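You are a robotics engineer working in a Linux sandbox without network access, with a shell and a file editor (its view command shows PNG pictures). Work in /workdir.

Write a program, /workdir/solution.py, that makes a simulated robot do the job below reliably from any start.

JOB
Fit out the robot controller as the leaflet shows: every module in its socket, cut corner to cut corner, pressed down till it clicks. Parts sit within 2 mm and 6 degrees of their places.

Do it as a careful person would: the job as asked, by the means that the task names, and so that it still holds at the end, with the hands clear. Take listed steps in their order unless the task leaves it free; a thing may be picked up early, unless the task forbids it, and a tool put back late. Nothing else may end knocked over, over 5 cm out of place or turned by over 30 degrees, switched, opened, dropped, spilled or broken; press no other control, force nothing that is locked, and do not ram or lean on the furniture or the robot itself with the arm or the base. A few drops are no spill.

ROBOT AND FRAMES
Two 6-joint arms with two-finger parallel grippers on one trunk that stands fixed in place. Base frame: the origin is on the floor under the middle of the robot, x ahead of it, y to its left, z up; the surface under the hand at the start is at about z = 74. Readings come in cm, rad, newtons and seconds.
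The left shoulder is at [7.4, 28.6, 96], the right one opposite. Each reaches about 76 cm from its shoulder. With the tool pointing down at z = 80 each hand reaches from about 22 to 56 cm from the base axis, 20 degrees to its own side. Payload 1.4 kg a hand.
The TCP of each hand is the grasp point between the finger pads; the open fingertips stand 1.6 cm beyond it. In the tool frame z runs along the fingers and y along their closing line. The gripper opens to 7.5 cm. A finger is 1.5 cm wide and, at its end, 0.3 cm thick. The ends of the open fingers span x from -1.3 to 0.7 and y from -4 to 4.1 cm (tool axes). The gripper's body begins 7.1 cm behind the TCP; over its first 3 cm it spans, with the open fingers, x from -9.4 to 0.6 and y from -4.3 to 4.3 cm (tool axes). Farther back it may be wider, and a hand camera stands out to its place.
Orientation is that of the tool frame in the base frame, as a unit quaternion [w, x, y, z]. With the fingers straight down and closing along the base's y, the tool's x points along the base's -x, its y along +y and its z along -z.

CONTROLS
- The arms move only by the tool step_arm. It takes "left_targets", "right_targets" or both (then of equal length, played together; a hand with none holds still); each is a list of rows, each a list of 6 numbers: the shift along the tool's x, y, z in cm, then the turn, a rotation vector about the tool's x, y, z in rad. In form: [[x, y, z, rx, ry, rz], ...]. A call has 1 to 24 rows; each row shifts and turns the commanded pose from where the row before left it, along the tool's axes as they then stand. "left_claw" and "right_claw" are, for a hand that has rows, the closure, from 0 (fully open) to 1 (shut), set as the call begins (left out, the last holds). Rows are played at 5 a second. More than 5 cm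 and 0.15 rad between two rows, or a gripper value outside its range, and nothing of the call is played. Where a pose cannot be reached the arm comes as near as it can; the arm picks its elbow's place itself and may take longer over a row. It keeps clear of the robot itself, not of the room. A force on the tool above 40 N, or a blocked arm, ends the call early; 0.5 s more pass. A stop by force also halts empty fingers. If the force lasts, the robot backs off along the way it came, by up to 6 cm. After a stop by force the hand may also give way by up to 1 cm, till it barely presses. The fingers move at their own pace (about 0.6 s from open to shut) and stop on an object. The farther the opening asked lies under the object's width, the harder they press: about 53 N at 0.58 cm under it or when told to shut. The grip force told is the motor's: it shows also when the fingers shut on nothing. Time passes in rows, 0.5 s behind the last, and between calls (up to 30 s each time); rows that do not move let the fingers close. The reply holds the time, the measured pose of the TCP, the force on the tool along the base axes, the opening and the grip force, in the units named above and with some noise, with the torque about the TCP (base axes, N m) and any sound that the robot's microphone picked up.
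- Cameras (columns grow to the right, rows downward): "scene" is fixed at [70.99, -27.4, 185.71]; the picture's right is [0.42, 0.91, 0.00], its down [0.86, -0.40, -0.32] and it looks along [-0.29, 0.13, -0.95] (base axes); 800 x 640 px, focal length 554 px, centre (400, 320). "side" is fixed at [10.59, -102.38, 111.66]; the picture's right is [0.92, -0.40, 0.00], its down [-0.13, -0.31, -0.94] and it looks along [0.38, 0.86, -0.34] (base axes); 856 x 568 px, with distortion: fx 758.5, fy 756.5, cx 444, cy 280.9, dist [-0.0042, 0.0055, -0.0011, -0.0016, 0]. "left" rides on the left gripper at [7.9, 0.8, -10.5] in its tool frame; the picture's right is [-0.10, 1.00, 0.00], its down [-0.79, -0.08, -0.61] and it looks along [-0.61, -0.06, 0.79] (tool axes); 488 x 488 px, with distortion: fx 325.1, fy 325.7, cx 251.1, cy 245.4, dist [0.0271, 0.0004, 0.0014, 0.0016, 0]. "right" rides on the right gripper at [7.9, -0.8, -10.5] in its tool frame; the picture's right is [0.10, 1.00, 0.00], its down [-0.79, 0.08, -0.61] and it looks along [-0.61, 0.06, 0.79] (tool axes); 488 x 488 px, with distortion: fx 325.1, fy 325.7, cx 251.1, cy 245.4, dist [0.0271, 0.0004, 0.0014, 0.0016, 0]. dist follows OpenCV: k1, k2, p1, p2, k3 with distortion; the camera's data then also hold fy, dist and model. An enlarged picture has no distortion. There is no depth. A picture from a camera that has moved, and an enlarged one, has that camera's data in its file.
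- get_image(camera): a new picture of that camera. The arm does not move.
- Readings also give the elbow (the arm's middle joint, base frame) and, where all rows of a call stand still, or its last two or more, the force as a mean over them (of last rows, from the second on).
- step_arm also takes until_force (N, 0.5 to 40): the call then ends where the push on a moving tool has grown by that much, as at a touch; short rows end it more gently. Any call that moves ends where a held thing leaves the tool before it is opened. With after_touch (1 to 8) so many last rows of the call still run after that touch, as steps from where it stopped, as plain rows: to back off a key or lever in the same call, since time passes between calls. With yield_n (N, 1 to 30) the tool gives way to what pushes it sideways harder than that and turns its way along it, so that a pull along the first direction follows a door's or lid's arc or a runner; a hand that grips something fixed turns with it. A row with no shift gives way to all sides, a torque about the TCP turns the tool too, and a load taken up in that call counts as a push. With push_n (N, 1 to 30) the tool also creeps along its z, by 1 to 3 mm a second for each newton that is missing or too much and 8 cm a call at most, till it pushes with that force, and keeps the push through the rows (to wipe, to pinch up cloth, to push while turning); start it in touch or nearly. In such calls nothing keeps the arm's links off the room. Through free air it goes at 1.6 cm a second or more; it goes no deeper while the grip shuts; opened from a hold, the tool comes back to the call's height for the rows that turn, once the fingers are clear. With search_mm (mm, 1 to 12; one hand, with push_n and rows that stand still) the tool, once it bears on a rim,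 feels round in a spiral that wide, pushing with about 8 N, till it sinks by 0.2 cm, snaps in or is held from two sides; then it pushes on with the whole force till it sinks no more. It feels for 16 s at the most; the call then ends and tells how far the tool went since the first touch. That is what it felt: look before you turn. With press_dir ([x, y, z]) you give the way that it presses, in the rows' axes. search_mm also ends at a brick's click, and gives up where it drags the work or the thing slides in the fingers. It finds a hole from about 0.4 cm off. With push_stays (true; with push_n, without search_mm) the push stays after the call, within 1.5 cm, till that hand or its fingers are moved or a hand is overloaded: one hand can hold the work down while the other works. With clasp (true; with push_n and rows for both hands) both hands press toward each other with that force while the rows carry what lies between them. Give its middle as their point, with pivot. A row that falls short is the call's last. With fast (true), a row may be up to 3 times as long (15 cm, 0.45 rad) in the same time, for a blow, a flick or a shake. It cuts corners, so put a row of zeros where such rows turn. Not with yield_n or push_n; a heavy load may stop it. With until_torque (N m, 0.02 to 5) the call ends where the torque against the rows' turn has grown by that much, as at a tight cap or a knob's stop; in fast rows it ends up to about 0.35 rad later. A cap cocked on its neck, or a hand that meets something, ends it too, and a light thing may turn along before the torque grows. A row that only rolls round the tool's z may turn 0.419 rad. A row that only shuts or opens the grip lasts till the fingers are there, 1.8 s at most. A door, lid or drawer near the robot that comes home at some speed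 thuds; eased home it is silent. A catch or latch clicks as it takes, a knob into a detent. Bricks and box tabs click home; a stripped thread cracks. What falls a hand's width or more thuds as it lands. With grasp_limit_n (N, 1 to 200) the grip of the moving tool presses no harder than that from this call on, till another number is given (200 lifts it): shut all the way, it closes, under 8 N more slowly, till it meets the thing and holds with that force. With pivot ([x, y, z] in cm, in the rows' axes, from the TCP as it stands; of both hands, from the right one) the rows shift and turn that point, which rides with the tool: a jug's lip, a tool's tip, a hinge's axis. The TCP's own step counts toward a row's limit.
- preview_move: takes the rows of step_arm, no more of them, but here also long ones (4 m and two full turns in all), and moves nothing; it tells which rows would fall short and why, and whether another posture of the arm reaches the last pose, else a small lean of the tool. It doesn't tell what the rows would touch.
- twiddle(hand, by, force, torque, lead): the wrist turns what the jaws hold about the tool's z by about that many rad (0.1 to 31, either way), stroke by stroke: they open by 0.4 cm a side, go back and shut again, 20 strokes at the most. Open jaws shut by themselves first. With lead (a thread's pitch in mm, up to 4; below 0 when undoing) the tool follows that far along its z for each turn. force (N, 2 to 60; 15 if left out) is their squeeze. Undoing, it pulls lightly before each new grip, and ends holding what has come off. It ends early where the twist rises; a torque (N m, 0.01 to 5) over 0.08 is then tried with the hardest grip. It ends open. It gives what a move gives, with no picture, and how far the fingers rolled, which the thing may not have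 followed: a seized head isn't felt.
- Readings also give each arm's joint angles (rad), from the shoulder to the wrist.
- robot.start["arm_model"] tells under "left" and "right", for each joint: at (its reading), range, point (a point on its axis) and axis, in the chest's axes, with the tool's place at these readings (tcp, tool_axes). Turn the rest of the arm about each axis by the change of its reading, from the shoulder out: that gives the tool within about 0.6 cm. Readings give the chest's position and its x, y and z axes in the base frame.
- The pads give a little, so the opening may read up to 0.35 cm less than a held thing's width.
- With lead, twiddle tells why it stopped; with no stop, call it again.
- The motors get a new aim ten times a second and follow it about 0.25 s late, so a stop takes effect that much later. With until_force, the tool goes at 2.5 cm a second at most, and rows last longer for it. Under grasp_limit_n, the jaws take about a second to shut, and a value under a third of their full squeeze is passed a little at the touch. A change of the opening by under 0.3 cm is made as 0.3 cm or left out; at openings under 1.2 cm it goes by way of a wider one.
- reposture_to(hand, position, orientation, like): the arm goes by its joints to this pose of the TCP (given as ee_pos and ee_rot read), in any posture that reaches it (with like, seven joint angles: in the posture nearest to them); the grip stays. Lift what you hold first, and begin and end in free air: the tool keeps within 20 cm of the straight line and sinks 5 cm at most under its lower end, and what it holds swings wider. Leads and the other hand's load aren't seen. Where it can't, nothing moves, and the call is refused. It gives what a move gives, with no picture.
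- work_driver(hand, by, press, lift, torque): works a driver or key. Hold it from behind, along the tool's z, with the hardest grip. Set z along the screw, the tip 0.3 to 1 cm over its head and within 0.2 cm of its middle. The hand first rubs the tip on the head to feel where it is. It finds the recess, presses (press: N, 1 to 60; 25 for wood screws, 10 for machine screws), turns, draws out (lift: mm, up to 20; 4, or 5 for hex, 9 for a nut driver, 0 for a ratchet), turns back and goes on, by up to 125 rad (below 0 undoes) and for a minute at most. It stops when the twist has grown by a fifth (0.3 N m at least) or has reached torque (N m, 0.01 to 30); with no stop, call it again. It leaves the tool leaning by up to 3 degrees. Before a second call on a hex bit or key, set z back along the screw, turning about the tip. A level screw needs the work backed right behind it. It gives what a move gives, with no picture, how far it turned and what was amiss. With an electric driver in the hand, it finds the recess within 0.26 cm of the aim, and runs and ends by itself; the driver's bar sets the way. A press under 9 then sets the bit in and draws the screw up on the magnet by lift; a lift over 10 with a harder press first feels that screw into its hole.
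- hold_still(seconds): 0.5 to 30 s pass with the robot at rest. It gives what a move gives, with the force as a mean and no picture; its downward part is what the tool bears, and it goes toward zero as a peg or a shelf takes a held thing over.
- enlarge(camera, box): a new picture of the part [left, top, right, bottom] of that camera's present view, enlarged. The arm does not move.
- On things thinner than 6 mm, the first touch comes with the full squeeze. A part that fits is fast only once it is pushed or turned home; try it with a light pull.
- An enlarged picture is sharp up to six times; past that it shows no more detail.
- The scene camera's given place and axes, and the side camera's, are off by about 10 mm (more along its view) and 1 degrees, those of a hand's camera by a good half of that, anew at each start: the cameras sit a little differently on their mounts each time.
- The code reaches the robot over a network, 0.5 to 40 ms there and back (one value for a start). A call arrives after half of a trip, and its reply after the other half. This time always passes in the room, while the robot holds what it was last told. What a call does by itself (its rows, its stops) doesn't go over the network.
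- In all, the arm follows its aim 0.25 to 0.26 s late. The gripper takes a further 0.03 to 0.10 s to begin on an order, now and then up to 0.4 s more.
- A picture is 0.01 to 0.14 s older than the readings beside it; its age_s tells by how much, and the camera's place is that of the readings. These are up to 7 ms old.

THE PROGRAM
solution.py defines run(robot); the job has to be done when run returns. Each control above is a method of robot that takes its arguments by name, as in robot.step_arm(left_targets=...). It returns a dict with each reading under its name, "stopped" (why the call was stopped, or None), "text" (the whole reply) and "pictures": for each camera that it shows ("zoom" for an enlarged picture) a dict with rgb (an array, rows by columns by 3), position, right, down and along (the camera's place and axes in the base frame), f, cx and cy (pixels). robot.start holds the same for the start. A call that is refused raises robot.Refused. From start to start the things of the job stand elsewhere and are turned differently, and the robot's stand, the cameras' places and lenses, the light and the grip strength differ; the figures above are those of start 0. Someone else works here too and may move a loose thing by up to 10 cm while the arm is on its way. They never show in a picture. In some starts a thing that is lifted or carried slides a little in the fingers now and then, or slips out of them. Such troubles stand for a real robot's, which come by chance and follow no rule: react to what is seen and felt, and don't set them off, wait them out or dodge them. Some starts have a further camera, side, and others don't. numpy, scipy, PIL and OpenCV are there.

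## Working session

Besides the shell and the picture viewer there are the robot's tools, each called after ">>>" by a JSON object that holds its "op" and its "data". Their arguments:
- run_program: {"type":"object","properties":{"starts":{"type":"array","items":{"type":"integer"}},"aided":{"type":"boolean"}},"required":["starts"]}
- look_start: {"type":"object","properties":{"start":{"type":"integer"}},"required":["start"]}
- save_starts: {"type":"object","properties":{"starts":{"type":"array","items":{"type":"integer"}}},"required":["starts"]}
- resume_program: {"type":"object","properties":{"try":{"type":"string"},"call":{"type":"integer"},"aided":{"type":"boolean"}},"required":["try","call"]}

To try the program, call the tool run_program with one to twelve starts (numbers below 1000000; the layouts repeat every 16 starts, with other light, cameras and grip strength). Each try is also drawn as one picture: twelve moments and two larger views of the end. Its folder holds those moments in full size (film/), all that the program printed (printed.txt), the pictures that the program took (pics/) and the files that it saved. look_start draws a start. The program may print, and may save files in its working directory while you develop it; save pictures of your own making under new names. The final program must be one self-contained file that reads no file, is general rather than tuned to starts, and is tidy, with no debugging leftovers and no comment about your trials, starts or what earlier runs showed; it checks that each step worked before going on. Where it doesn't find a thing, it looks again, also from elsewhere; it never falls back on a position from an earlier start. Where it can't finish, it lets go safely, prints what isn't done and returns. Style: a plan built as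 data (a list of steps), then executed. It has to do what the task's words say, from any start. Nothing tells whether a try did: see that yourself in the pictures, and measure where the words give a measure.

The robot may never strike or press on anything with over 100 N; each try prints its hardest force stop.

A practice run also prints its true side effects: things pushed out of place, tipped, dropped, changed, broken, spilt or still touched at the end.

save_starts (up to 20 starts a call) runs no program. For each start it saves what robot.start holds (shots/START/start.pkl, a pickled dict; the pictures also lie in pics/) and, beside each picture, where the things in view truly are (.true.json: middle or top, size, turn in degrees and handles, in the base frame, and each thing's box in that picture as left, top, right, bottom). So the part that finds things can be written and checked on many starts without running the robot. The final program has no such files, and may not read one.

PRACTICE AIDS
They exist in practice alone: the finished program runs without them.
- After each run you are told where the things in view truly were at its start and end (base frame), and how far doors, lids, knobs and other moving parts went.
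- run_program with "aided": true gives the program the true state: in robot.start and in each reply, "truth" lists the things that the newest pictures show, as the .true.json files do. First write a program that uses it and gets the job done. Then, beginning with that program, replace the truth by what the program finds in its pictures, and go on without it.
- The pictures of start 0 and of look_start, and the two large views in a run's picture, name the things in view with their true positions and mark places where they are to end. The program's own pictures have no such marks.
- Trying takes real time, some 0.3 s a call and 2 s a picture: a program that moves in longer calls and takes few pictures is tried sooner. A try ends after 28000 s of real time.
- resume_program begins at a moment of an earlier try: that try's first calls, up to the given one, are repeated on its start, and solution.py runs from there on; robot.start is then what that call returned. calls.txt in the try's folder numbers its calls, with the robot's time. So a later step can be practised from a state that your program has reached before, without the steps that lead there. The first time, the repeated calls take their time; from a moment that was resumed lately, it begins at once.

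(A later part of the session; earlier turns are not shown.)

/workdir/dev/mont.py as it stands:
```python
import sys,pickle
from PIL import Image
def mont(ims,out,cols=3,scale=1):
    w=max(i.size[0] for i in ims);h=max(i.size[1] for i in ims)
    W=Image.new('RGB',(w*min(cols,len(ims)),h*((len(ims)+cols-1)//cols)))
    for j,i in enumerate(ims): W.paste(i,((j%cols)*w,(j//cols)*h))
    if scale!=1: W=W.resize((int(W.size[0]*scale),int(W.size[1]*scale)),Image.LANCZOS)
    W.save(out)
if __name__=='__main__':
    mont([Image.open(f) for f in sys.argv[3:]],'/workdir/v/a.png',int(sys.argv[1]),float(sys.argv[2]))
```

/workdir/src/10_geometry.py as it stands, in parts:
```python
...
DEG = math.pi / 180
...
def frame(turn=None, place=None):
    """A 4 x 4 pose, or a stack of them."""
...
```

```bash
cd /workdir; cat src/30_views.py src/40_finding.py
```

```text
# ---------------------------------------------------------------- pictures and edge fitting


def camera_pose(picture):
    axes = np.stack([picture["right"], picture["down"], picture["along"]], 1).astype(float)
    left, _, right = np.linalg.svd(axes)
    return frame(left @ right, picture["position"])


class View:
    """A picture freed of distortion, with the pose of its camera."""

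    def __init__(self, picture, pose=None):
        rgb = np.asarray(picture["rgb"])
        self.f, self.cx, self.cy = float(picture["f"]), picture["cx"] - 0.5, picture["cy"] - 0.5
        if picture.get("dist") is not None:
            lens = np.array([[self.f, 0, self.cx], [0, picture.get("fy", self.f), self.cy], [0, 0, 1]])
            plain = np.array([[self.f, 0, self.cx], [0, self.f, self.cy], [0, 0, 1]])
            maps = cv2.initUndistortRectifyMap(lens, np.array(picture["dist"], float), None, plain,
                                               rgb.shape[1::-1], cv2.CV_32FC1)
            rgb = cv2.remap(rgb, *maps, cv2.INTER_CUBIC, borderMode=cv2.BORDER_REPLICATE)
        self.rgb = rgb
        self.image = cv2.GaussianBlur(rgb.astype(np.float32), (0, 0), 0.7)
        self.size = np.array(rgb.shape[1::-1])
        self.pose = camera_pose(picture) if pose is None else pose
        self.blockers = []

    def pixels(self, seen):
        depth = np.maximum(seen[..., 2:], 1e-3)
        return seen[..., :2] / depth * self.f + (self.cx, self.cy)

    def project(self, points):
        return self.pixels(apply(inv(self.pose), np.asarray(points, float)))

    def rays(self, pixels):
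        pixels = np.asarray(pixels, float)
        flat = (pixels - (self.cx, self.cy)) / self.f
        return np.concatenate([flat, np.ones_like(flat[..., :1])], -1) @ self.pose[:3, :3].T

    def on_level(self, pixels, height):
        rays = self.rays(pixels)
        return self.pose[:3, 3] + rays * (height - self.pose[2, 3]) / rays[..., 2:]

    def inside(self, pixels, border=3):
        return np.all((pixels >= border) & (pixels <= self.size - 1 - border), -1)

    def colours(self, pixels, image=None):
        flat = pixels.reshape(len(pixels), -1, 2).astype(np.float32)
        found = cv2.remap(self.image if image is None else image, flat[..., 0], flat[..., 1],
                          cv2.INTER_LINEAR, borderMode=cv2.BORDER_REPLICATE)
        return found.reshape(pixels.shape[:-1] + (-1,))

    def open_to(self, points):
        """Which points (base frame) lie in the picture with nothing known in front of them."""
        seen = apply(inv(self.pose), points)
        free = (seen[:, 2] > 1) & self.inside(self.pixels(seen))
        for solid, pose, margin in self.blockers:
            if free.any():
                back = inv(pose)
                free[free] = ~solid.hides(apply(back, self.pose[:3, 3]), apply(back, points[free]), margin)
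        return free


def zoom_box(view, point, half):
    """The part of a picture that shows half cm around a point."""
    seen = apply(inv(view.pose), point)
    span = view.size / view.size.min() * np.clip(view.f * half / seen[2], view.size.min() / 12, view.size.min() / 2)
    middle = np.clip(view.pixels(seen), span, view.size - span)
    return [int(round(edge)) for edge in (*(middle - span), *(middle + span))]


@dataclass
class Marks:
    """Points on the edges of a model. side points to the lighter side, where that is known."""
    points: np.ndarray
    ways: np.ndarray
    sides: np.ndarray
    weights: np.ndarray
    lines: np.ndarray

    def __getitem__(self, which):
        return Marks(self.points[which], self.ways[which], self.sides[which], self.weights[which],
                     self.lines[which])

    def __len__(self):
        return len(self.points)


def marks_along(lines, spacing):
    """Marks for lines given as (start, end, lighter side or None, weight)."""
    parts = []
    for index, (a, b, side, weight) in enumerate(lines):
        count = max(1, round(np.linalg.norm(b - a) / spacing))
        along = (np.arange(count)[:, None] + 1) / (count + 1)
        side = np.zeros(3) if side is None else side
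        parts.append((a + (b - a) * along, np.tile(unit(b - a), (count, 1)), np.tile(side, (count, 1)),
                      np.full(count, float(weight)), np.full(count, index)))
    return Marks(*map(np.concatenate, zip(*parts)))


def image_marks(view, marks, pose):
    """Marks in the camera's frame, their pixels, and the edges' normals in the picture."""
    relative = inv(view.pose) @ pose
    seen = apply(relative, marks.points)
    pixels = view.pixels(seen)
    tangent = unit(view.pixels(apply(relative, marks.points + 0.01 * marks.ways)) - pixels)
    normal = tangent[:, ::-1] * (-1, 1)
    lighter = np.sum((view.pixels(apply(relative, marks.points + 0.01 * marks.sides)) - pixels) * normal, 1)
    return seen, pixels, np.where(lighter[:, None] < 0, -normal, normal)


def nearest_edges(view, marks, pixels, normal, reach):
    """For each mark the offset (pixels) to the likeliest edge within reach, and that edge's contrast."""
    step = 1.0 if reach > 4 else 0.5
    count = int(math.ceil(reach / step)) + 2
    across = np.arange(-count, count + 1) * step
    tangent = normal[:, ::-1] * (1, -1)
    taps = (pixels[:, None, None] + across[None, :, None, None] * normal[:, None, None]
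            + np.array([-3, -1.5, 0, 1.5, 3])[None, None, :, None] * tangent[:, None, None])
    colour = view.colours(taps).mean(2)
    change = (colour[:, 2:] - colour[:, :-2]) / step
    signed = np.any(marks.sides != 0, 1)[:, None]
    slope = np.where(signed, np.maximum(change.mean(-1), 0), np.sqrt((change ** 2).mean(-1)))
    before, middle, after, across = slope[:, :-2], slope[:, 1:-1], slope[:, 2:], across[2:-2]
    contrast = middle / (colour[:, 2:-2].mean(-1) + 14)
    liking = np.minimum(contrast, 0.25 + 0.1 * contrast) * np.exp(-(across / reach) ** 2)
    liking = liking * ((middle >= before) & (middle > after))
    best = np.arange(len(pixels)), liking.argmax(1)
    bow = np.minimum(before[best] - 2 * middle[best] + after[best], -1e-9)
    fine = np.clip(0.5 * (before[best] - after[best]) / bow, -0.5, 0.5)
    return across[best[1]] + fine * step, np.where(liking[best] > 0, contrast[best], 0)


@dataclass
class Fit:
    pose: np.ndarray
    support: float = 0.0
    count: int = 0
    spread: np.ndarray = field(default_factory=lambda: np.eye(6) * 1e3)

    def doubt(self, point=(0, 0, 0)):
        """The standard error (cm) of a point of the model."""
        lever = np.hstack([np.eye(3), -np.cross(np.eye(3), point)])
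        return math.sqrt(np.trace(lever @ self.spread @ lever.T))


def visible_marks(view, model, pose):
    marks = model.marks(apply(inv(pose), view.pose[:3, 3]), view.f)
    return marks[view.open_to(apply(pose, marks.points))]


def fit_edges(views, model, pose, slack, reaches=(10, 6, 3, 2), expected=None):
    """Refine a model's pose on the edges in pictures.

    slack gives how far the pose may stray from expected, along and about the model's axes.
    """
    expected = pose if expected is None else expected
    slack = np.asarray(slack, float)
    stiffness = np.diag(slack ** -2.0) if slack.ndim == 1 else np.linalg.inv(slack)
    result = Fit(pose)
    for reach in reaches:
        rows, misses, weights, nominal = [], [], [], []
        for view in views:
            marks = visible_marks(view, model, pose)
            if len(marks) < 4:
                continue
            seen, pixels, normal = image_marks(view, marks, pose)
            miss, strength = nearest_edges(view, marks, pixels, normal, reach)
            slope = np.column_stack([normal, -np.sum(normal * seen[:, :2], 1) / seen[:, 2]])
            slope = (slope * view.f / seen[:, 2:]) @ (inv(view.pose) @ pose)[:3, :3]
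            rows.append(np.hstack([slope, np.cross(marks.points, slope)]))
            misses.append(miss)
            weights.append(marks.weights * np.clip((strength - 0.015) / 0.06, 0, 1))
            nominal.append(marks.weights)
        if not rows:
            return Fit(pose)
        rows, misses, weights, nominal = map(np.concatenate, (rows, misses, weights, nominal))
        drift, step = six_of(inv(expected) @ pose), np.zeros(6)
        for width in (1.0, 0.6, 0.4, 0.3, 0.3):
            scale = max(0.7, width * reach * 0.7)
            trust = weights / (1 + ((misses - rows @ step) / scale) ** 2) ** 2 / (2 * scale) ** 2
            normal_matrix = rows.T @ (rows * trust[:, None]) + stiffness
            step = np.linalg.solve(normal_matrix, rows.T @ (trust * misses) - stiffness @ drift)
        pose = pose @ motion(step)
        agree = weights * np.exp(-0.5 * ((misses - rows @ step) / 1.0) ** 2)
        result = Fit(pose, float(agree.sum() / nominal.sum()), len(rows), np.linalg.inv(normal_matrix))
    return result


def slide_search(view, model, poses, reach, keep=1):
    """Slide the model over the picture by up to reach pixels, from each of several poses.

    Gives (score, pose) for the best places; the slide is taken as a shift across the line of sight.
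    """
    shrink = max(1, int(round(reach / 30)))
    small = cv2.resize(np.log(view.image + 14), None, fx=1 / shrink, fy=1 / shrink, interpolation=cv2.INTER_AREA)
    gx, gy = (cv2.Sobel(small, cv2.CV_32F, *order) / 4 for order in ((1, 0), (0, 1)))
    span, maps = int(reach / shrink) + 1, {}

    def response(heading, signed):
        if (heading, signed) not in maps:
            change = gx * math.cos(heading * math.pi / 8) + gy * math.sin(heading * math.pi / 8)
            total = np.sqrt((gx ** 2 + gy ** 2).mean(-1))
            along = np.maximum(change.mean(-1), 0) if signed else np.sqrt((change ** 2).mean(-1))
            level = np.minimum(along, 0.2) / 0.2 * (along / (total + 0.01)) ** 4
            level = cv2.GaussianBlur(cv2.dilate(level.astype(np.float32), np.ones((3, 3))), (0, 0), 0.8)
            maps[heading, signed] = np.pad(level, span)
        return maps[heading, signed]

    found = []
    for pose in poses:
        marks = visible_marks(view, model, pose)
        if len(marks) < 8:
            continue
        marks = marks[::max(1, len(marks) // 250)]
        seen, pixels, normal = image_marks(view, marks, pose)
        cells = np.clip((pixels + 0.5) // shrink, 0, np.array(small.shape[1::-1]) - 1).astype(int)
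        headings = np.round(np.arctan2(normal[:, 1], normal[:, 0]) * 8 / math.pi).astype(int)
        total = np.zeros((2 * span + 1,) * 2, np.float32)
        for (u, v), heading, signed, weight in zip(cells, headings, np.any(marks.sides != 0, 1), marks.weights):
            level = response(heading % (16 if signed else 8), bool(signed))
            total += weight * level[v:v + 2 * span + 1, u:u + 2 * span + 1]
        total /= marks.weights.sum()
        for _ in range(keep):
            v, u = np.unravel_index(total.argmax(), total.shape)
            slide = np.array([u - span, v - span, 0]) * shrink * np.median(seen[:, 2]) / view.f
            found.append((float(total[v, u]), shift(view.pose[:3, :3] @ slide) @ pose))
            total[max(0, v - 4):v + 5, max(0, u - 4):u + 5] = 0
    return sorted(found, key=lambda pair: -pair[0])

# ---------------------------------------------------------------- finding things in pictures

# Hue (degrees) and least strength of each colour, with the table as the reference for the light.
HUES = {"green": (-140, 0.46), "yellow": (-78, 0.33), "orange": (-39, 0.24), "red": (-2, 0.5), "purple": (63, 0.3),
        "blue": (122, 0.14)}
TABLE_TINT = -0.24 - 0.17j
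UPRIGHT, LYING, ON_EDGE = np.eye(3), rot(-90 * DEG * EY), rot(-90 * DEG * EX)
CUBE_TURNS = np.round(Rotation.create_group("O").as_matrix())


def table_colour(view):
    grid = np.stack(np.meshgrid(np.arange(24.0, 70), np.arange(-52.0, 52), [TABLE]), -1).reshape(-1, 3)
    colours = view.colours(view.project(grid[view.open_to(grid)])[:, None])[:, 0]
    red, green, blue = colours.T
    return np.median(colours[(green > 1.08 * red) & (green > blue) & (green < 1.7 * red)], 0)


def tints(view, table):
    """Each pixel's departure from grey as a complex number, and its brightness against the table."""
    logs = np.log(view.image + 10) - np.log(table + 10).astype(np.float32)
    return (logs[..., 0] - logs[..., 1]) + 1j * (logs[..., 2] - logs[..., 1]) + TABLE_TINT, logs.mean(-1)


def likeness(view, table, colour):
    """How well each pixel fits a colour, from 0 to 1."""
    tint, light = tints(view, table)
    if colour == "table":
        found = (np.abs(tint - TABLE_TINT) < 0.12) & (np.abs(light) < 0.7)
    elif colour == "paper":
        found = (np.abs(tint + 0.05j) < 0.15) & (light > 0.15)
    elif colour == "plain":
        found = np.clip((0.18 - np.abs(tint)) / 0.06, 0, 1)
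    else:
        hue, least = HUES[colour]
        astray = np.abs(np.angle(tint * np.exp(-1j * hue * DEG))) / DEG
        found = np.clip((24 - astray) / 8, 0, 1) * np.clip((np.abs(tint) - least) / 0.08 + 0.5, 0, 1)
    return found.astype(np.float32)


def level_slack(pose, across, up, tilt, turn):
    """A covariance given along and about the base's axes, in the axes of pose."""
    axes = np.kron(np.eye(2), pose[:3, :3])
    return axes.T @ np.diag(np.array([across, across, up, tilt, tilt, turn]) ** 2) @ axes


def resting(kind, turn, place):
    """The pose of a module that rests on the table."""
    pose = frame(turn, (place[0], place[1], 0))
    return shift((TABLE + kind.rise(pose)) * EZ) @ pose


def settled(kind, pose):
    """The nearest pose in which the module rests flat on the table."""
    axis = np.argmax(np.abs(pose[2, :3]))
    up = pose[:3, axis] * np.sign(pose[2, axis])
    return resting(kind, turn_onto(up, EZ) @ pose[:3, :3], pose[:3, 3])


def top_of(kind, pose):
    return apply(pose, kind.body.corners)[:, 2].max()


def onto_table(view, kind, pose):
    """Move a module along the line of sight till it rests on the table."""
    return frame(pose[:3, :3], view.on_level(view.project(pose[:3, 3]), TABLE + kind.rise(pose)))


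def silhouette(view, solid, pose):
    return cv2.convexHull(view.project(apply(pose, solid.corners)).astype(np.float32))[:, 0]


def blot(image, view, solid, pose, margin):
    """Clear what a body covers in an image of a view, and margin cm around it."""
    corners = apply(inv(view.pose) @ pose, solid.corners)
    if corners[:, 2].min() > 2:
        rim = np.int32(np.clip(silhouette(view, solid, pose), -5000, 5000))
        cv2.fillConvexPoly(image, rim, 0)
        cv2.polylines(image, [rim], True, 0, max(1, round(2 * margin * view.f / corners[:, 2].mean())))


def peak(fitting, pixels, size):
    """The middle of the fullest patch, in an image with so many pixels to the cm."""
    for width, least in ((0.8 * size, 0.5), (min(2.0, 0.8 * size), 0.4)):
        blurred = cv2.GaussianBlur(fitting, (0, 0), 0.35 * width * pixels)
        if blurred.max() > least:
            return np.array(cv2.minMaxLoc(blurred)[3], float)
    return None


def looks(view, kind, pose, fitting):
    """A bonus where the colour ends at the module's outline and the fins lie toward its head."""
    rim = silhouette(view, kind.body, pose)
    scale = view.f / np.linalg.norm(pose[:3, 3] - view.pose[:3, 3])
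    sides = np.roll(rim, -1, 0) - rim
    along = rim + sides * np.linspace(0.1, 0.9, 7)[:, None, None]
    outward = unit(sides[:, ::-1] * (1, -1)) * 0.35 * scale
    lengths = np.linalg.norm(sides, axis=1)
    inner, outer = (np.average(view.colours(along + way * outward, fitting)[..., 0].mean(0), weights=lengths)
                    for way in (-1, 1))
    bonus = 0.2 * (inner - outer - 0.7)
    if kind.finned and apply(inv(pose), view.pose[:3, 3])[0] > kind.size[0] / 2 + 2:
        strip = np.stack(np.meshgrid([0.5], np.linspace(-0.3, 0.3, 7), np.linspace(0.26, 0.42, 12)), -1)[:, 0]
        head, foot = (np.log(view.colours(view.project(apply(pose, (strip * kind.size * (1, 1, end)).reshape(-1, 3)))
                                          [:, None]).mean() + 10) for end in (1, -1))
        bonus += 0.4 * (np.clip(head - foot, -0.25, 0.25) - 0.25)
    return bonus


def recognise(view, table, kind, point, reach):
    """The best pose for a module that rests on the table within reach cm of point, and its score."""
    pixels = view.f / np.linalg.norm(point - view.pose[:3, 3])
    guesses = [onto_table(view, kind, frame(rot(yaw * DEG * EZ) @ face, point))
               for face in (LYING, UPRIGHT, ON_EDGE) for yaw in range(0, 180, 6)]
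    rough = []
    for _, pose in slide_search(view, kind, guesses, reach * pixels)[:8]:
        alike = [pose @ frame(turn) for turn in CUBE_TURNS if np.abs(np.abs(turn) @ kind.size - kind.size).max() < 0.9]
        rough += [other for other in alike if all(apart(other, known)[1] > 14 for known in rough)]
    fitting, found = likeness(view, table, kind.colour), [(0.0, None)]
    for _, pose in slide_search(view, kind, [onto_table(view, kind, pose) for pose in rough], 0.8 * pixels)[:12]:
        pose = onto_table(view, kind, pose)
        fit = fit_edges([view], kind, pose, level_slack(pose, 1, 0.05, 0.003, 0.1), (8, 6, 4, 3, 2))
        usual = 0.04 * (pose[2, 0] > 0.9) + 0.02 * (pose[2, 2] > 0.9)
        if fit.count > 25:
            found.append((fit.support + looks(view, kind, fit.pose, fitting) + usual, settled(kind, fit.pose)))
    return sorted(found, key=lambda pair: -pair[0])


def board_guesses(view, table):
    """Poses where something of the board's size covers the table, the likeliest first."""
    bare = cv2.blur(likeness(view, table, "table"), (5, 5))
    inner = np.array([(x, y, -1) for x in np.linspace(-18.5, 18.5, 13) for y in (-8, -4, 0, 4, 8)])
    outer = np.array([(x, y, -2) for x in np.linspace(-18, 18, 9) for y in (-11, 12)]
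                     + [(x, y, -2) for x in (-21.5, 21.5) for y in np.linspace(-8, 8, 9)])
    spots = np.stack(np.meshgrid(np.arange(34.0, 66), np.arange(-30.0, 31), [TABLE + RIM_HEIGHT]), -1).reshape(-1, 1, 3)
    found = []
    for yaw in np.arange(-135, -44, 3):
        turn = rot(yaw * DEG * EZ)
        around, on = (view.colours(view.project(spots + points @ turn.T), bare).mean((1, 2)) for points in (outer, inner))
        found.append(((around - on).max(), frame(turn, spots[(around - on).argmax(), 0])))
    guesses = []
    for _, pose in sorted(found, key=lambda pair: -pair[0]):
        if all(apart(pose, other)[1] > 8 for other in guesses):
            guesses.append(pose)
    return guesses[:3]


def find_board(views, guesses, reach, slack):
    """The best fit of the board near any of several poses."""
    places = slide_search(views[0], BOARD, guesses, reach, keep=2)[:6]
    fits = [fit_edges(views, BOARD, pose, slack, (8, 8, 6, 4, 3, 2, 2)) for _, pose in places]
    return max(fits, key=lambda fit: fit.support, default=Fit(guesses[0]))


def find_leaflet(view, table, board):
    paper = cv2.blur(likeness(view, table, "paper"), (5, 5))
    marks = LEAFLET.all_marks[::3]
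    spots = np.stack(np.meshgrid(board[0, 3] + np.arange(8.0, 40), board[1, 3] + np.arange(-36.0, 37), [TABLE]), -1)
    spots, best = spots.reshape(-1, 1, 3), (0.0, None)
    for yaw in np.arange(-45, 46, 3):
        turn = rot(yaw * DEG * EZ)
        inner, outer = (view.project(spots + (marks.points + way * marks.sides) @ turn.T) for way in (0.9, -0.9))
        score = ((view.colours(inner, paper) - view.colours(outer, paper))[..., 0] * view.inside(inner)).mean(1)
        if score.max() > best[0]:
            best = (score.max(), frame(turn, spots[score.argmax(), 0]))
    if best[0] < 0.2:
        return None
    return fit_edges([view], LEAFLET, best[1], (1, 1, 0.01, 0.001, 0.001, 0.05), (8, 6, 4, 3)).pose


def find_table(view, table):
    """The table's outline, as points in the base frame."""
    mask = cv2.morphologyEx(likeness(view, table, "table").astype(np.uint8), cv2.MORPH_OPEN, np.ones((5, 5)))
    _, labels, stats, _ = cv2.connectedComponentsWithStats(mask)
    large = 1 + np.flatnonzero(stats[1:, cv2.CC_STAT_AREA] > 0.1 * stats[1:, cv2.CC_STAT_AREA].max())
    rim = cv2.convexHull(cv2.findNonZero(np.isin(labels, large).astype(np.uint8)))[:, 0]
    return view.on_level(rim, TABLE)


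def find_fingers(views, opening):
    """Where the fingers are in the tool's axes as they are read; the views are posed in those axes."""
    model, fits = FingerModel(opening), []
    for view in views:
        sight = unit(np.array([FRONT, 0, TIP]) - view.pose[:3, 3])
        places = slide_search(view, model, [shift(sight * depth) for depth in np.arange(-2.4, 2.5, 0.2)], 55)
        fits.append(fit_edges(views, model, places[0][1], (1, 1, 1, 0.006, 0.006, 0.006), (8, 6, 4, 3, 2, 2), np.eye(4)))
    return max(fits, key=lambda fit: fit.support)
```

```bash
cd /workdir; cat dev/hooks.py dev/state.py dev/lib.py dev/build.py dev/sum.sh dev/seg.sh
```

```text
import pickle,time,sys,os,traceback,functools,io
from PIL import Image
np.set_printoptions(precision=2,suppress=True,linewidth=200)
LOG=open('log.txt','w');STATE={'clock':0,'n':0}
def log(*a): print(f"[{STATE['n']} {STATE['clock']:.0f}]",*a,file=LOG,flush=True)
class Tap:
    def __init__(s,r): s.r=r;s.start=r.start;s.Refused=r.Refused;s.f=open('rec.pkl','wb')
    def __getattr__(s,name):
        def call(**kw):
            r=getattr(s.r,name)(**kw);STATE['n']+=1;STATE['clock']=r.get('clock',STATE['clock']);STATE['last']=r
            e={k:v for k,v in r.items() if k!='pictures'}
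            e['pictures']={c:{k:v for k,v in p.items() if k!='rgb'} for c,p in r.get('pictures',{}).items()}
            pickle.dump((name,kw,e),s.f);s.f.flush()
            if r.get('stopped'): log('STOPPED',r['stopped'])
            for line in r['text'].split('\n'):
                if not line.startswith(('left','right','clock','chest','taken')) and 'times; it has an f' not in line and not line.startswith(('stops so far','stopped in')): log('TEXT',line[:300])
            return r
        return call
def draw(view,items,name,scale=1):
    im=cv2.resize(view.rgb,None,fx=scale,fy=scale,interpolation=cv2.INTER_CUBIC).copy()
    for (model,pose),col in zip(items,itertools.cycle([(255,0,255),(0,255,255),(255,128,0)])):
        m=model.marks(apply(inv(pose),view.pose[:3,3]),view.f);m=m[view.open_to(apply(pose,m.points))]
        for u,v in view.project(apply(pose,m.points)): cv2.circle(im,(int(((u+.5)*scale-.5)*8),int(((v+.5)*scale-.5)*8)),9,col,-1,cv2.LINE_AA,3)
    os.makedirs('dbg',exist_ok=True);Image.fromarray(im).save(f"dbg/{STATE['n']:04d}_{name}.jpg",quality=88)
G=globals()
def after(owner,name):
    def deco(f):
        if (name not in owner) if isinstance(owner,dict) else not hasattr(owner,name): return
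        old=owner[name] if isinstance(owner,dict) else getattr(owner,name)
        @functools.wraps(old)
        def new(*a,**k):
            t=time.process_time();r=old(*a,**k);STATE['dt']=time.process_time()-t;f(r,*a,**k);return r
        if isinstance(owner,dict): owner[name]=new
        else: setattr(owner,name,new)
    return deco
def before(owner,name):
    def deco(f):
        if not hasattr(owner,name): return
        old=getattr(owner,name)
        @functools.wraps(old)
        def new(*a,**k):
            f(*a,**k);return old(*a,**k)
        setattr(owner,name,new)
    return deco
exec(open('/workdir/dev/state.py').read())
def keep(name,*a):
    os.makedirs('cases',exist_ok=True);dump_state(a,f"cases/{STATE['n']:04d}_{name}.pkl")
def checkpoint(obj):
    os.makedirs('state',exist_ok=True);dump_state(obj,f"state/{STATE['n']}.pkl")
def restore(run,n,robot):
    STATE['n']=n;return load_state(f'/workdir/runs/{run}/state/{n}.pkl',robot)
@after(G,'find_board')
def _(r,views,guesses,*a):
    if len(guesses)<5: log('  board',round(r.support,2),r.count,six_of(inv(guesses[0])@r.pose)*(1,1,1,57,57,57));draw(views[0],[(BOARD,r.pose)],'board',1.5);keep('board',views,guesses,*a)
@after(G,'find_fingers')
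def _(r,*a): log('  fingers',round(r.support,2),six_of(r.pose))
@after(G,'find_near')
def _(r,view,kind,pose,reach,*a):
    log('  near',kind.name,round(r.support,2),r.count,brief(r.pose),'off',r.pose[:3,3]-pose[:3,3],round(apart(pose,r.pose)[1],1),'doubt',round(r.doubt(),3),f"{STATE['dt']:.1f}s");draw(view,[(kind,r.pose)],'near');keep('near',view,kind,pose,reach,*a)
@after(G,'find_held')
def _(r,view,tool,kind,held,reach,*a,**k):
    h=inv(tool)@r.pose
    log('  held',kind.name,round(r.support,2),r.count,'off',h[:3,3]-held[:3,3],rotvec(h[:3,:3]@held[:3,:3].T)/DEG,'y',round(h[1,3],2),'doubt',round(r.doubt((0,0,-kind.size[2]/2)),3),f"{STATE['dt']:.1f}s");draw(view,[(kind,r.pose)],'held');keep('held',view,tool,kind,held,reach,*a)
@after(Cell,'survey')
def _(r,c,*a):
    log('survey missing',[k.name for k in c.missing()],'board',brief(c.board),'leaflet',brief(c.leaflet))
    for p in c.loose(): log('   ',p.kind.name,brief(p.pose))
    draw(c.overview,[(LEAFLET,c.leaflet)]+[(p.kind,p.pose) for p in c.parts],'survey',1.5)
@after(Cell,'calibrate')
def _(r,c,h): log('calibrated',h.name,len(h.kinematics.sightings),h.kinematics.errors[:3],h.kinematics.errors[12:18]/DEG)
@after(Hand,'sink')
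def _(r,h,goal,within=1,point=(0,0,TIP),*a,**k): log('  sink',apply(h.tool,np.array(point))-apply(goal,np.array(point)),round(apart(h.tool,goal)[1],1),'lag',round(h.lag(),2))
@after(Hand,'touch_down')
def _(r,h,*a): log('  touch',r,'F',h.force,'lag',round(h.lag(),2),'z',round(apply(h.tool@h.load[1],h.load[0].body.corners)[:,2].min(),2) if h.load else '')
@after(Handler,'press')
def _(r,*a): log('  PRESS',r)
@after(Hand,'grip')
def _(r,h,g): log('  grip',round(g,2),h.opening,'F',h.force,'lag',round(h.lag(),2))
def gdesc(g): return 'xyz'[np.argmax(np.abs(g[:3,1]))]+'%.0f'%(math.acos(np.clip(-g[2,2],-1,1))/DEG)
def say(a):
    if a is None: log('PLAN none')
    elif isinstance(a,Tamp): log('PLAN tamp',a.hand.name,a.part.socket)
    elif isinstance(a,Drag): log('PLAN drag',a.hand.name,a.part.kind.name,brief(a.part.pose),a.vector)
    else: log('PLAN',a.hand.name,a.part.kind.name,brief(a.part.pose),gdesc(a.grasp),'->',a.socket or brief(a.place),'q',a.hand.kinematics.joints(a.part.pose@a.grasp)/DEG)
@before(Job,'do')
def _(j,a): say(a);checkpoint(j)
@before(Job,'note')
def _(j,t): log('TROUBLE',t);checkpoint(j)
@after(Hand,'push')
def _(r,h,pose,point,force): log('  push',force,'off',apply(h.tool,point)-apply(pose,point),'F',h.force)
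_run=run
def run(robot):
    try: _run(Tap(robot))
    except Exception: traceback.print_exc(file=LOG);print(traceback.format_exc()[-600:])
def resume(name,n,robot,first=None):
    j=restore(name,n,Tap(robot));G['Job']=lambda r:j
    PLAN[:]=[s for s in PLAN if s[0] not in('survey','calibrate') and (s[0]!='clear_back' or len(j.cell.empty())==16) and (s[0]!='fit' or s[1] in j.cell.empty())]
    try:
        if first: first(j)
        _run(robot)
    except Exception: traceback.print_exc(file=LOG);print(traceback.format_exc()[-600:])
import pickle,io
def brief(p):
    a=np.argmax(np.abs(p[2,:3]));b=(a+1)%3
    return f"({p[0,3]:.1f},{p[1,3]:.1f},{p[2,3]:.2f}){'-+'[int(p[2,a]>0)]}{'xyz'[a]}/{math.acos(min(1,abs(p[2,a])))/DEG:.0f} yaw{math.atan2(p[1,b],p[0,b])/DEG:.0f}"
def _restore_view(d,jpg):
    v=View.__new__(View);v.__dict__.update(d);v.rgb=cv2.imdecode(jpg,1);v.image=cv2.GaussianBlur(v.rgb.astype(np.float32),(0,0),0.7);return v
def dump_state(obj,path):
    g=globals();names={id(v):k for k,v in g.items() if k.isupper() and k!='G' and type(v).__name__ in('Kind','Solid','BoardModel','LeafletModel')}
    class P(pickle.Pickler):
        def persistent_id(s,o):
            if id(o) in names: return ('g',names[id(o)])
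            if type(o).__name__=='Tap': return ('robot',)
            if isinstance(o,type) and g.get(o.__name__) is o and o.__module__ in(g.get('__name__'),'builtins'): return ('g',o.__name__)
            if o is _restore_view: return ('g','_restore_view')
            if o is _make: return ('g','_make')
        def reducer_override(s,o):
            if isinstance(o,View): return _restore_view,({k:v for k,v in o.__dict__.items() if k not in('rgb','image')},cv2.imencode('.png',o.rgb)[1])
            if not isinstance(o,type) and g.get(type(o).__name__) is type(o) and hasattr(o,'__dict__') and type(o).__module__ in(g.get('__name__'),'builtins'): return _make,(type(o),),o.__dict__
            return NotImplemented
    with open(path,'wb') as f: P(f).dump(obj)
def _make(t): return t.__new__(t)
def load_state(path,robot=None):
    g=globals()
    class U(pickle.Unpickler):
        def persistent_load(s,p): return robot if p[0]=='robot' else g[p[1]]
    return U(open(path,'rb')).load()
import glob,pickle,json,os,sys,time
for _f in sorted(glob.glob('/workdir/src/*.py')):
    exec(compile(open(_f).read(),_f,'exec'))
np.set_printoptions(precision=3,suppress=True,linewidth=170)
from mont import mont,Image
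def overlay(view,items,scale=1):
    im=cv2.resize(view.rgb,None,fx=scale,fy=scale,interpolation=cv2.INTER_CUBIC).copy()
    for (model,pose),col in zip(items,itertools.cycle([(255,0,255),(0,255,255),(255,128,0)])):
        m=visible_marks(view,model,pose)
        for u,v in view.project(apply(pose,m.points)):
            cv2.circle(im,(int(((u+.5)*scale-.5)*8),int(((v+.5)*scale-.5)*8)),8,col,-1,cv2.LINE_AA,3)
    return Image.fromarray(im)
exec(open('/workdir/dev/state.py').read())
import glob,sys
s=''.join(open(f).read()+'\n' for f in sorted(glob.glob('/workdir/src/*.py'))).rstrip()+'\n'
if len(sys.argv)>1: s+='\nexec(open("/workdir/dev/hooks.py").read())\n'+''.join(open(f'/workdir/dev/{f}').read() for f in sys.argv[1:] if f!='dev')
open('/workdir/solution.py','w').write(s)
#!/bin/bash
# summary of the last N runs
cd /workdir/runs; for d in $(ls -d [0-9]* | tail -${1:-1}); do echo "== $d plans $(grep -c PLAN $d/log.txt) snaps $(grep -c 'heard: snap' $d/log.txt) $(tail -1 $d/printed.txt | cut -c1-100)"; grep -E "TROUBLE|STOPPED|TEXT|Error|survey missing \['|PRESS [^h]|PLAN (drag|tamp)|touch False" $d/log.txt | grep -v "heard: snap$" | grep -v "arm was stopped" | cut -c1-130; done; date
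#!/bin/bash
# seg.sh run from to
awk -v a=$2 -v b=$3 '{n=substr($1,2)+0; if(n>=a&&n<=b) print}' /workdir/runs/$1/log.txt | cut -c1-${4:-170}
```

```bash
cd /workdir; tail -30 runs/013_start6/log.txt | cut -c1-200; cat > dev/r1.py <<'E'
from lib import *
def recs(run):
    f=open(f'/workdir/runs/{run}/rec.pkl','rb');out=[]
    while True:
        try: out.append(pickle.load(f))
        except EOFError: return out
def rd(r,h):
    w,x,y,z=r[h+'_ee_rot'];return frame(Rotation.from_quat((x,y,z,w)).as_matrix(),r[h+'_ee_pos'])
if __name__=='__main__':
    R=recs(sys.argv[1]);a,b=int(sys.argv[2]),int(sys.argv[3])
    for i in range(a-1,min(b,len(R))):
        n,kw,r=R[i]
        if n!='step_arm': print(i+1,n);continue
        h='left' if 'left_targets' in kw else 'right'
        q=np.array(r.get(h+'_joint angles'))[[0,1,3,4,5,6]]
        print(i+1,h,len(kw[h+'_targets']),np.array(r[h+'_ee_pos']),'q',(q/DEG).round(1),'F',r[h+'_contact_force'],r['stopped'] or '',r.get('clock'))
E
cd dev; python r1.py 013_start6 25 60
```

```text
[23 7]     processor module (49.3,-39.1,75.00)+x/0 yaw-14
[23 7]     large amplifier (67.3,8.3,75.30)+x/0 yaw6
[23 7]     grey terminal block (72.7,-50.8,74.90)+x/0 yaw24
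[23 7]     small amplifier (61.0,-43.0,75.00)+x/0 yaw31
[23 7]     small amplifier (69.5,-32.8,75.00)+x/0 yaw114
[23 7]     small amplifier (35.5,-13.2,75.00)+x/0 yaw-151
[23 7]     safety relay (60.2,39.4,75.10)+x/0 yaw-78
[23 7]     safety relay (60.5,29.3,75.10)+x/0 yaw172
[23 7]     fuse carrier (55.9,19.9,74.70)+x/0 yaw-22
[23 7]     fuse carrier (74.2,29.9,74.70)+x/0 yaw-92
[23 7]     backup battery (35.9,-36.3,75.20)+x/0 yaw-45
[23 7]     green terminal block (51.6,-48.1,74.90)+x/0 yaw45
[23 7]     red terminal block (43.6,-51.3,74.90)+x/0 yaw-62
Traceback (most recent call last):
  File "<string>", line 93, in run
  File "solution.py", line 1983, in run
    job.withdraw()
    ~~~~~~~~~~~~^^
  File "solution.py", line 1973, in withdraw
    self.cell.rest(hand)
    ~~~~~~~~~~~~~~^^^^^^
  File "solution.py", line 1514, in rest
    hand.travel(goal, self.relief(), None if hand.load else WIDEST)
    ~~~~~~~~~~~^^^^^^^^^^^^^^^^^^^^^^^^^^^^^^^^^^^^^^^^^^^^^^^^^^^^
  File "solution.py", line 1345, in travel
    self.arrive(way[-1])
    ~~~~~~~~~~~^^^^^^^^^
  File "solution.py", line 1360, in arrive
    raise Trouble(f"the {self.name} arm does not get to its place")
<run_path>.Trouble: the left arm does not get to its place
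25 left 13 [47.68  4.87 88.32] q [31.1 41.6 69.8 48.4 90.2  0.8] F [3.2, -0.9, 0.5]  37.9
26 left 4 [47.63  4.81 86.98] q [31.2 42.  72.1 45.6 90.2  0.8] F [1.2, 0.1, 1.2]  39.2
27 left 1 [47.63  4.81 86.98] q [31.2 42.  72.1 45.6 90.2  0.8] F [-0.5, 0.5, 0.5]  39.9
28 get_image
29 left 13 [49.84  1.71 94.79] q [20.  57.4 36.  75.  60.3 60. ] F [0.2, 0.0, -1.0]  43.1
30 left 4 [49.73  1.65 93.32] q [20.1 57.3 39.5 72.5 60.3 60.2] F [2.2, 0.1, 0.4]  44.5
31 left 1 [49.73  1.65 93.33] q [20.1 57.3 39.5 72.5 60.3 60.2] F [2.3, -1.6, -0.1]  45.2
32 get_image
33 left 12 [47.27  4.54 88.9 ] q [27.5 58.4 38.4 75.6 75.6 -9.1] F [-3.5, 1.4, -0.2]  48.2
34 left 12 [51.37  3.68 88.59] q [ 34.8  60.8  34.6  76.4  90.2 -75. ] F [-0.5, 0.9, -0.6]  51.1
35 left 2 [51.37  3.68 88.6 ] q [ 34.8  60.8  34.6  76.4  90.1 -75. ] F [1.2, -0.1, -0.4]  52.1
36 left 1 [50.96  3.76 88.87] q [ 35.1  60.1  35.3  77.1  90.5 -75.7] F [-3.5, 2.3, -1.3]  52.8
37 left 2 [51.    3.71 88.96] q [ 35.1  60.1  35.2  77.1  90.5 -75.7] F [2.0, -1.6, 0.1]  53.7
38 left 1 [51.3   3.54 89.34] q [ 35.1  59.9  34.7  76.7  90.5 -75.6] F [-4.8, 3.6, -2.3]  54.5
39 left 2 [51.31  3.52 89.13] q [ 35.1  60.   35.   76.5  90.5 -75.7] F [-4.8, 3.6, -2.4]  55.4
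40 left 1 [50.78  3.97 88.85] q [ 35.   59.8  35.9  77.3  90.4 -75.4] F [3.5, -2.3, -1.9]  56.3
41 left 16 [51.73  9.88 89.87] q [ 29.1  56.3  40.4  78.3  91.6 -72.1] F [-0.3, -0.6, -2.4]  57.5
42 left 16 [52.25 10.27 90.15] q [ 28.4  56.3  39.6  78.   91.6 -71.2] F [-6.8, 4.1, -2.7]  58.2
43 left 2 [52.25 10.27 90.18] q [ 28.4  56.3  39.6  78.   91.6 -71.2] F [-3.8, 1.7, -1.8]  59.2
```

```bash
cd /workdir/dev; cat > r2.py <<'E'
from r1 import *
R=recs('013_start6')
for i in (32,33,34,35,36,39,40,41,42):
    n,kw,r=R[i];print(i+1,np.array(kw['left_targets']).round(2).tolist()[:16]);print([l for l in r['text'].split('\n') if not l.startswith(('right','chest'))]);print()
E
python r2.py; cat ../runs/013_start6/calls.txt | sed -n 30,45p | cut -c1-200; grep -n "" ../runs/013_start6/log.txt | head -12 | cut -c1-200; ls ../runs/013_start6/ ../runs/013_start6/film
```

```text
33 [[0.1, 0.32, 0.21, -0.01, -0.01, 0.06], [0.2, 0.62, 0.4, -0.02, -0.01, 0.13], [0.21, 0.59, 0.37, -0.02, -0.01, 0.13], [0.21, 0.55, 0.35, -0.02, -0.01, 0.13], [0.21, 0.51, 0.32, -0.03, -0.0, 0.13], [0.2, 0.48, 0.29, -0.03, -0.0, 0.13], [0.19, 0.44, 0.26, -0.03, 0.0, 0.13], [0.17, 0.41, 0.23, -0.03, 0.0, 0.13], [0.15, 0.38, 0.21, -0.03, 0.01, 0.13], [0.12, 0.36, 0.18, -0.02, 0.01, 0.13], [0.06, 0.18, 0.09, -0.01, 0.01, 0.07], [0.03, 0.08, 0.04, -0.01, 0.0, 0.03]]
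['clock: 48.2', 'left_ee_pos: [47.27, 4.54, 88.9]', 'left_ee_rot: [0.046, 0.319, 0.937, -0.135]', 'left_contact_force: [-3.5, 1.4, -0.2]', 'left_ft_torque: [-0.02, 0.01, 0.04]', 'left_opening: 7.51', 'left_grip_force: 0.0', 'left_joint angles: [0.48, 1.019, 0.0, 0.67, 1.319, 1.319, -0.159]', 'left_elbow: [27.7, 18.71, 109.89]', "left joints allow a turn about the tool's z of: [1.92, -2.269]"]

34 [[0.04, 0.16, 0.07, -0.01, 0.01, 0.06], [0.05, 0.31, 0.12, -0.02, 0.01, 0.13], [0.01, 0.31, 0.09, -0.02, 0.02, 0.13], [-0.02, 0.3, 0.07, -0.02, 0.02, 0.13], [-0.06, 0.3, 0.04, -0.02, 0.02, 0.13], [-0.1, 0.31, 0.02, -0.01, 0.02, 0.13], [-0.13, 0.32, -0.0, -0.01, 0.02, 0.13], [-0.16, 0.34, -0.02, -0.01, 0.02, 0.13], [-0.19, 0.36, -0.04, -0.01, 0.02, 0.13], [-0.21, 0.38, -0.06, -0.0, 0.02, 0.13], [-0.08, 0.14, -0.03, -0.0, 0.01, 0.05], [-0.03, 0.05, -0.01, -0.0, 0.0, 0.02]]
['clock: 51.1', 'left_ee_pos: [51.37, 3.68, 88.59]', 'left_ee_rot: [0.066, 0.816, 0.573, 0.025]', 'left_contact_force: [-0.5, 0.9, -0.6]', 'left_ft_torque: [-0.11, -0.17, 0.03]', 'left_opening: 7.51', 'left_grip_force: 0.1', 'left_joint angles: [0.607, 1.061, 0.0, 0.604, 1.333, 1.574, -1.309]', 'left_elbow: [26.6, 15.68, 108.9]', "left joints allow a turn about the tool's z of: [0.698, -0.175]"]

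35 [[0.0, 0.0, 0.0, 0.0, 0.0, 0.0], [0.0, 0.0, 0.0, 0.0, 0.0, 0.0]]
['clock: 52.1', 'left_ee_pos: [51.37, 3.68, 88.6]', 'left_ee_rot: [0.066, 0.816, 0.574, 0.025]', 'left_contact_force: [1.2, -0.1, -0.4]', 'left_mean force: [0.22, -0.13, -0.46]', 'left_ft_torque: [-0.11, -0.2, 0.03]', 'left_opening: 7.51', 'left_grip_force: 0.0', 'left_joint angles: [0.607, 1.061, 0.0, 0.604, 1.333, 1.573, -1.309]', 'left_elbow: [26.6, 15.68, 108.9]', "left joints allow a turn about the tool's z of: [0.698, -0.175]"]

36 [[0.2, -1.36, -0.39, 0.05, 0.02, 0.01]]
['clock: 52.8', 'left_ee_pos: [50.96, 3.76, 88.87]', 'left_ee_rot: [0.06, 0.821, 0.567, 0.027]', 'left_contact_force: [-3.5, 2.3, -1.3]', 'left_ft_torque: [-0.23, -0.28, 0.07]', 'left_opening: 7.51', 'left_grip_force: 0.1', 'left_joint angles: [0.613, 1.049, 0.0, 0.616, 1.346, 1.58, -1.321]', 'left_elbow: [26.42, 15.7, 109.09]', "left joints allow a turn about the tool's z of: [0.698, -0.175]"]

37 [[0.0, 0.0, 0.0, 0.0, 0.0, 0.0], [0.0, 0.0, 0.0, 0.0, 0.0, 0.0]]
['clock: 53.7', 'left_ee_pos: [51.0, 3.71, 88.96]', 'left_ee_rot: [0.061, 0.821, 0.566, 0.027]', 'left_contact_force: [2.0, -1.6, 0.1]', 'left_mean force: [1.56, -1.2, -0.45]', 'left_ft_torque: [-0.15, -0.2, 0.0]', 'left_opening: 7.51', 'left_grip_force: 0.0', 'left_joint angles: [0.613, 1.049, 0.0, 0.614, 1.346, 1.58, -1.321]', 'left_elbow: [26.31, 15.68, 109.19]', "left joints allow a turn about the tool's z of: [0.698, -0.175]"]

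40 [[0.36, -1.44, 0.12, 0.06, 0.01, -0.01]]
['clock: 56.3', 'left_ee_pos: [50.78, 3.97, 88.85]', 'left_ee_rot: [0.056, 0.82, 0.569, 0.024]', 'left_contact_force: [3.5, -2.3, -1.9]', 'left_ft_torque: [-0.32, -0.45, 0.02]', 'left_opening: 7.51', 'left_grip_force: 0.0', 'left_joint angles: [0.611, 1.044, 0.0, 0.627, 1.349, 1.578, -1.316]', 'left_elbow: [26.32, 15.79, 109.3]', "left joints allow a turn about the tool's z of: [0.698, 0.0]"]

41 [[1.78, -0.04, -0.4, 0.0, 0.0, -0.05], [3.56, -0.1, -0.81, 0.0, 0.01, -0.11], [3.57, 0.01, -0.8, 0.0, 0.01, -0.11], [3.56, 0.12, -0.8, 0.0, 0.01, -0.11], [3.56, 0.23, -0.79, 0.0, 0.01, -0.11], [3.55, 0.34, -0.79, 0.0, 0.01, -0.12], [3.54, 0.45, -0.78, 0.0, 0.01, -0.12], [3.53, 0.57, -0.77, 0.0, 0.01, -0.12], [3.51, 0.68, -0.76, 0.0, 0.01, -0.12], [3.48, 0.8, -0.74, -0.0, 0.01, -0.13], [3.39, 0.9, -0.71, -0.0, 0.01, -0.13], [3.28, 0.99, -0.68, -0.0, 0.01, -0.13], [3.16, 1.08, -0.64, -0.0, 0.01, -0.13], [3.04, 1.16, -0.61, -0.0, 0.01, -0.13], [1.6, 0.71, -0.32, -0.0, 0.0, -0.07], [0.71, 0.35, -0.14, -0.0, 0.0, -0.03]]
['clock: 57.5', 'left_ee_pos: [51.73, 9.88, 89.87]', 'left_ee_rot: [0.036, 0.771, 0.635, 0.029]', 'left_contact_force: [-0.3, -0.6, -2.4]', 'left_ft_torque: [-0.27, -0.47, 0.02]', 'left_opening: 7.51', 'left_grip_force: 0.0', 'left_joint angles: [0.508, 0.983, 0.0, 0.705, 1.367, 1.599, -1.258]', 'left_elbow: [26.91, 18.41, 110.72]', 'left hand out of reach, approached as far as the arm can: row 3 (row 3: joint 4 at its end (1 is at the shoulder); short by 3.7 cm and 0.105 rad)', "left joints allow a turn about the tool's z of: [0.698, 0.0]"]

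42 [[1.41, 0.68, -0.27, -0.0, 0.0, -0.06], [2.76, 1.31, -0.52, -0.0, 0.01, -0.13], [2.64, 1.36, -0.48, -0.0, 0.01, -0.13], [2.51, 1.41, -0.44, -0.0, 0.01, -0.13], [2.39, 1.45, -0.4, -0.0, 0.01, -0.13], [2.26, 1.48, -0.35, -0.0, 0.01, -0.13], [2.14, 1.5, -0.31, -0.0, 0.01, -0.13], [2.02, 1.52, -0.27, -0.0, 0.01, -0.13], [1.89, 1.53, -0.22, -0.0, 0.0, -0.13], [1.77, 1.53, -0.18, -0.0, 0.0, -0.13], [1.66, 1.53, -0.14, -0.0, 0.0, -0.13], [1.54, 1.52, -0.09, -0.0, 0.0, -0.13], [1.43, 1.51, -0.05, -0.0, 0.0, -0.13], [1.27, 1.43, -0.0, 0.0, 0.0, -0.12], [0.35, 0.44, 0.01, 0.0, 0.0, -0.04], [0.15, 0.2, 0.0, 0.0, 0.0, -0.02]]
['clock: 58.2', 'left_ee_pos: [52.25, 10.27, 90.15]', 'left_ee_rot: [0.044, 0.762, 0.645, 0.032]', 'left_contact_force: [-6.8, 4.1, -2.7]', 'left_ft_torque: [-0.3, -0.46, -0.03]', 'left_opening: 7.51', 'left_grip_force: 0.1', 'left_joint angles: [0.496, 0.983, 0.0, 0.691, 1.361, 1.599, -1.243]', 'left_elbow: [27.11, 18.58, 110.6]', 'left hand out of reach, approached as far as the arm can: row 1 (row 1: joint 4 at its end (1 is at the shoulder); short by 0.8 cm and 0.035 rad)', "left joints allow a turn about the tool's z of: [0.698, 0.0]"]

43 [[0.0, 0.0, 0.0, 0.0, 0.0, 0.0], [0.0, 0.0, 0.0, 0.0, 0.0, 0.0]]
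['clock: 59.2', 'left_ee_pos: [52.25, 10.27, 90.18]', 'left_ee_rot: [0.045, 0.762, 0.645, 0.032]', 'left_contact_force: [-3.8, 1.7, -1.8]', 'left_mean force: [-3.24, 1.74, -2.14]', 'left_ft_torque: [-0.24, -0.45, -0.03]', 'left_opening: 7.51', 'left_grip_force: 0.1', 'left_joint angles: [0.496, 0.983, 0.0, 0.691, 1.361, 1.599, -1.243]', 'left_elbow: [27.1, 18.61, 110.73]', "left joints allow a turn about the tool's z of: [0.698, 0.0]"]

30 44.5 s step_arm
31 45.2 s step_arm
32 45.2 s get_image
33 48.2 s step_arm
34 51.1 s step_arm
35 52.1 s step_arm
36 52.8 s step_arm
37 53.7 s step_arm
38 54.5 s step_arm
39 55.4 s step_arm
40 56.3 s step_arm
41 57.5 s step_arm
42 58.2 s step_arm
43 59.2 s step_arm
1:[23 7] survey missing [] board (53.5,-5.7,76.40)+z/0 yaw-90 leaflet (77.0,-2.9,74.00)+z/0 yaw-9
2:[23 7]     large amplifier (51.1,46.8,75.30)+x/0 yaw-10
3:[23 7]     power supply (44.2,35.6,76.00)+x/0 yaw10
4:[23 7]     large amplifier (36.8,13.3,75.30)+x/0 yaw-68
5:[23 7]     processor module (49.3,-39.1,75.00)+x/0 yaw-14
6:[23 7]     large amplifier (67.3,8.3,75.30)+x/0 yaw6
7:[23 7]     grey terminal block (72.7,-50.8,74.90)+x/0 yaw24
8:[23 7]     small amplifier (61.0,-43.0,75.00)+x/0 yaw31
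9:[23 7]     small amplifier (69.5,-32.8,75.00)+x/0 yaw114
10:[23 7]     small amplifier (35.5,-13.2,75.00)+x/0 yaw-151
11:[23 7]     safety relay (60.2,39.4,75.10)+x/0 yaw-78
12:[23 7]     safety relay (60.5,29.3,75.10)+x/0 yaw172
../runs/013_start6/:
calls.txt
dbg
film
film.png
log.txt
pics
printed.txt
rec.pkl
solution.py

../runs/013_start6/film:
00_0s.png
01_7s.png
02_7s.png
03_13s.png
04_21s.png
05_26s.png
06_35s.png
07_40s.png
08_45s.png
09_51s.png
10_56s.png
11_59s.png
```

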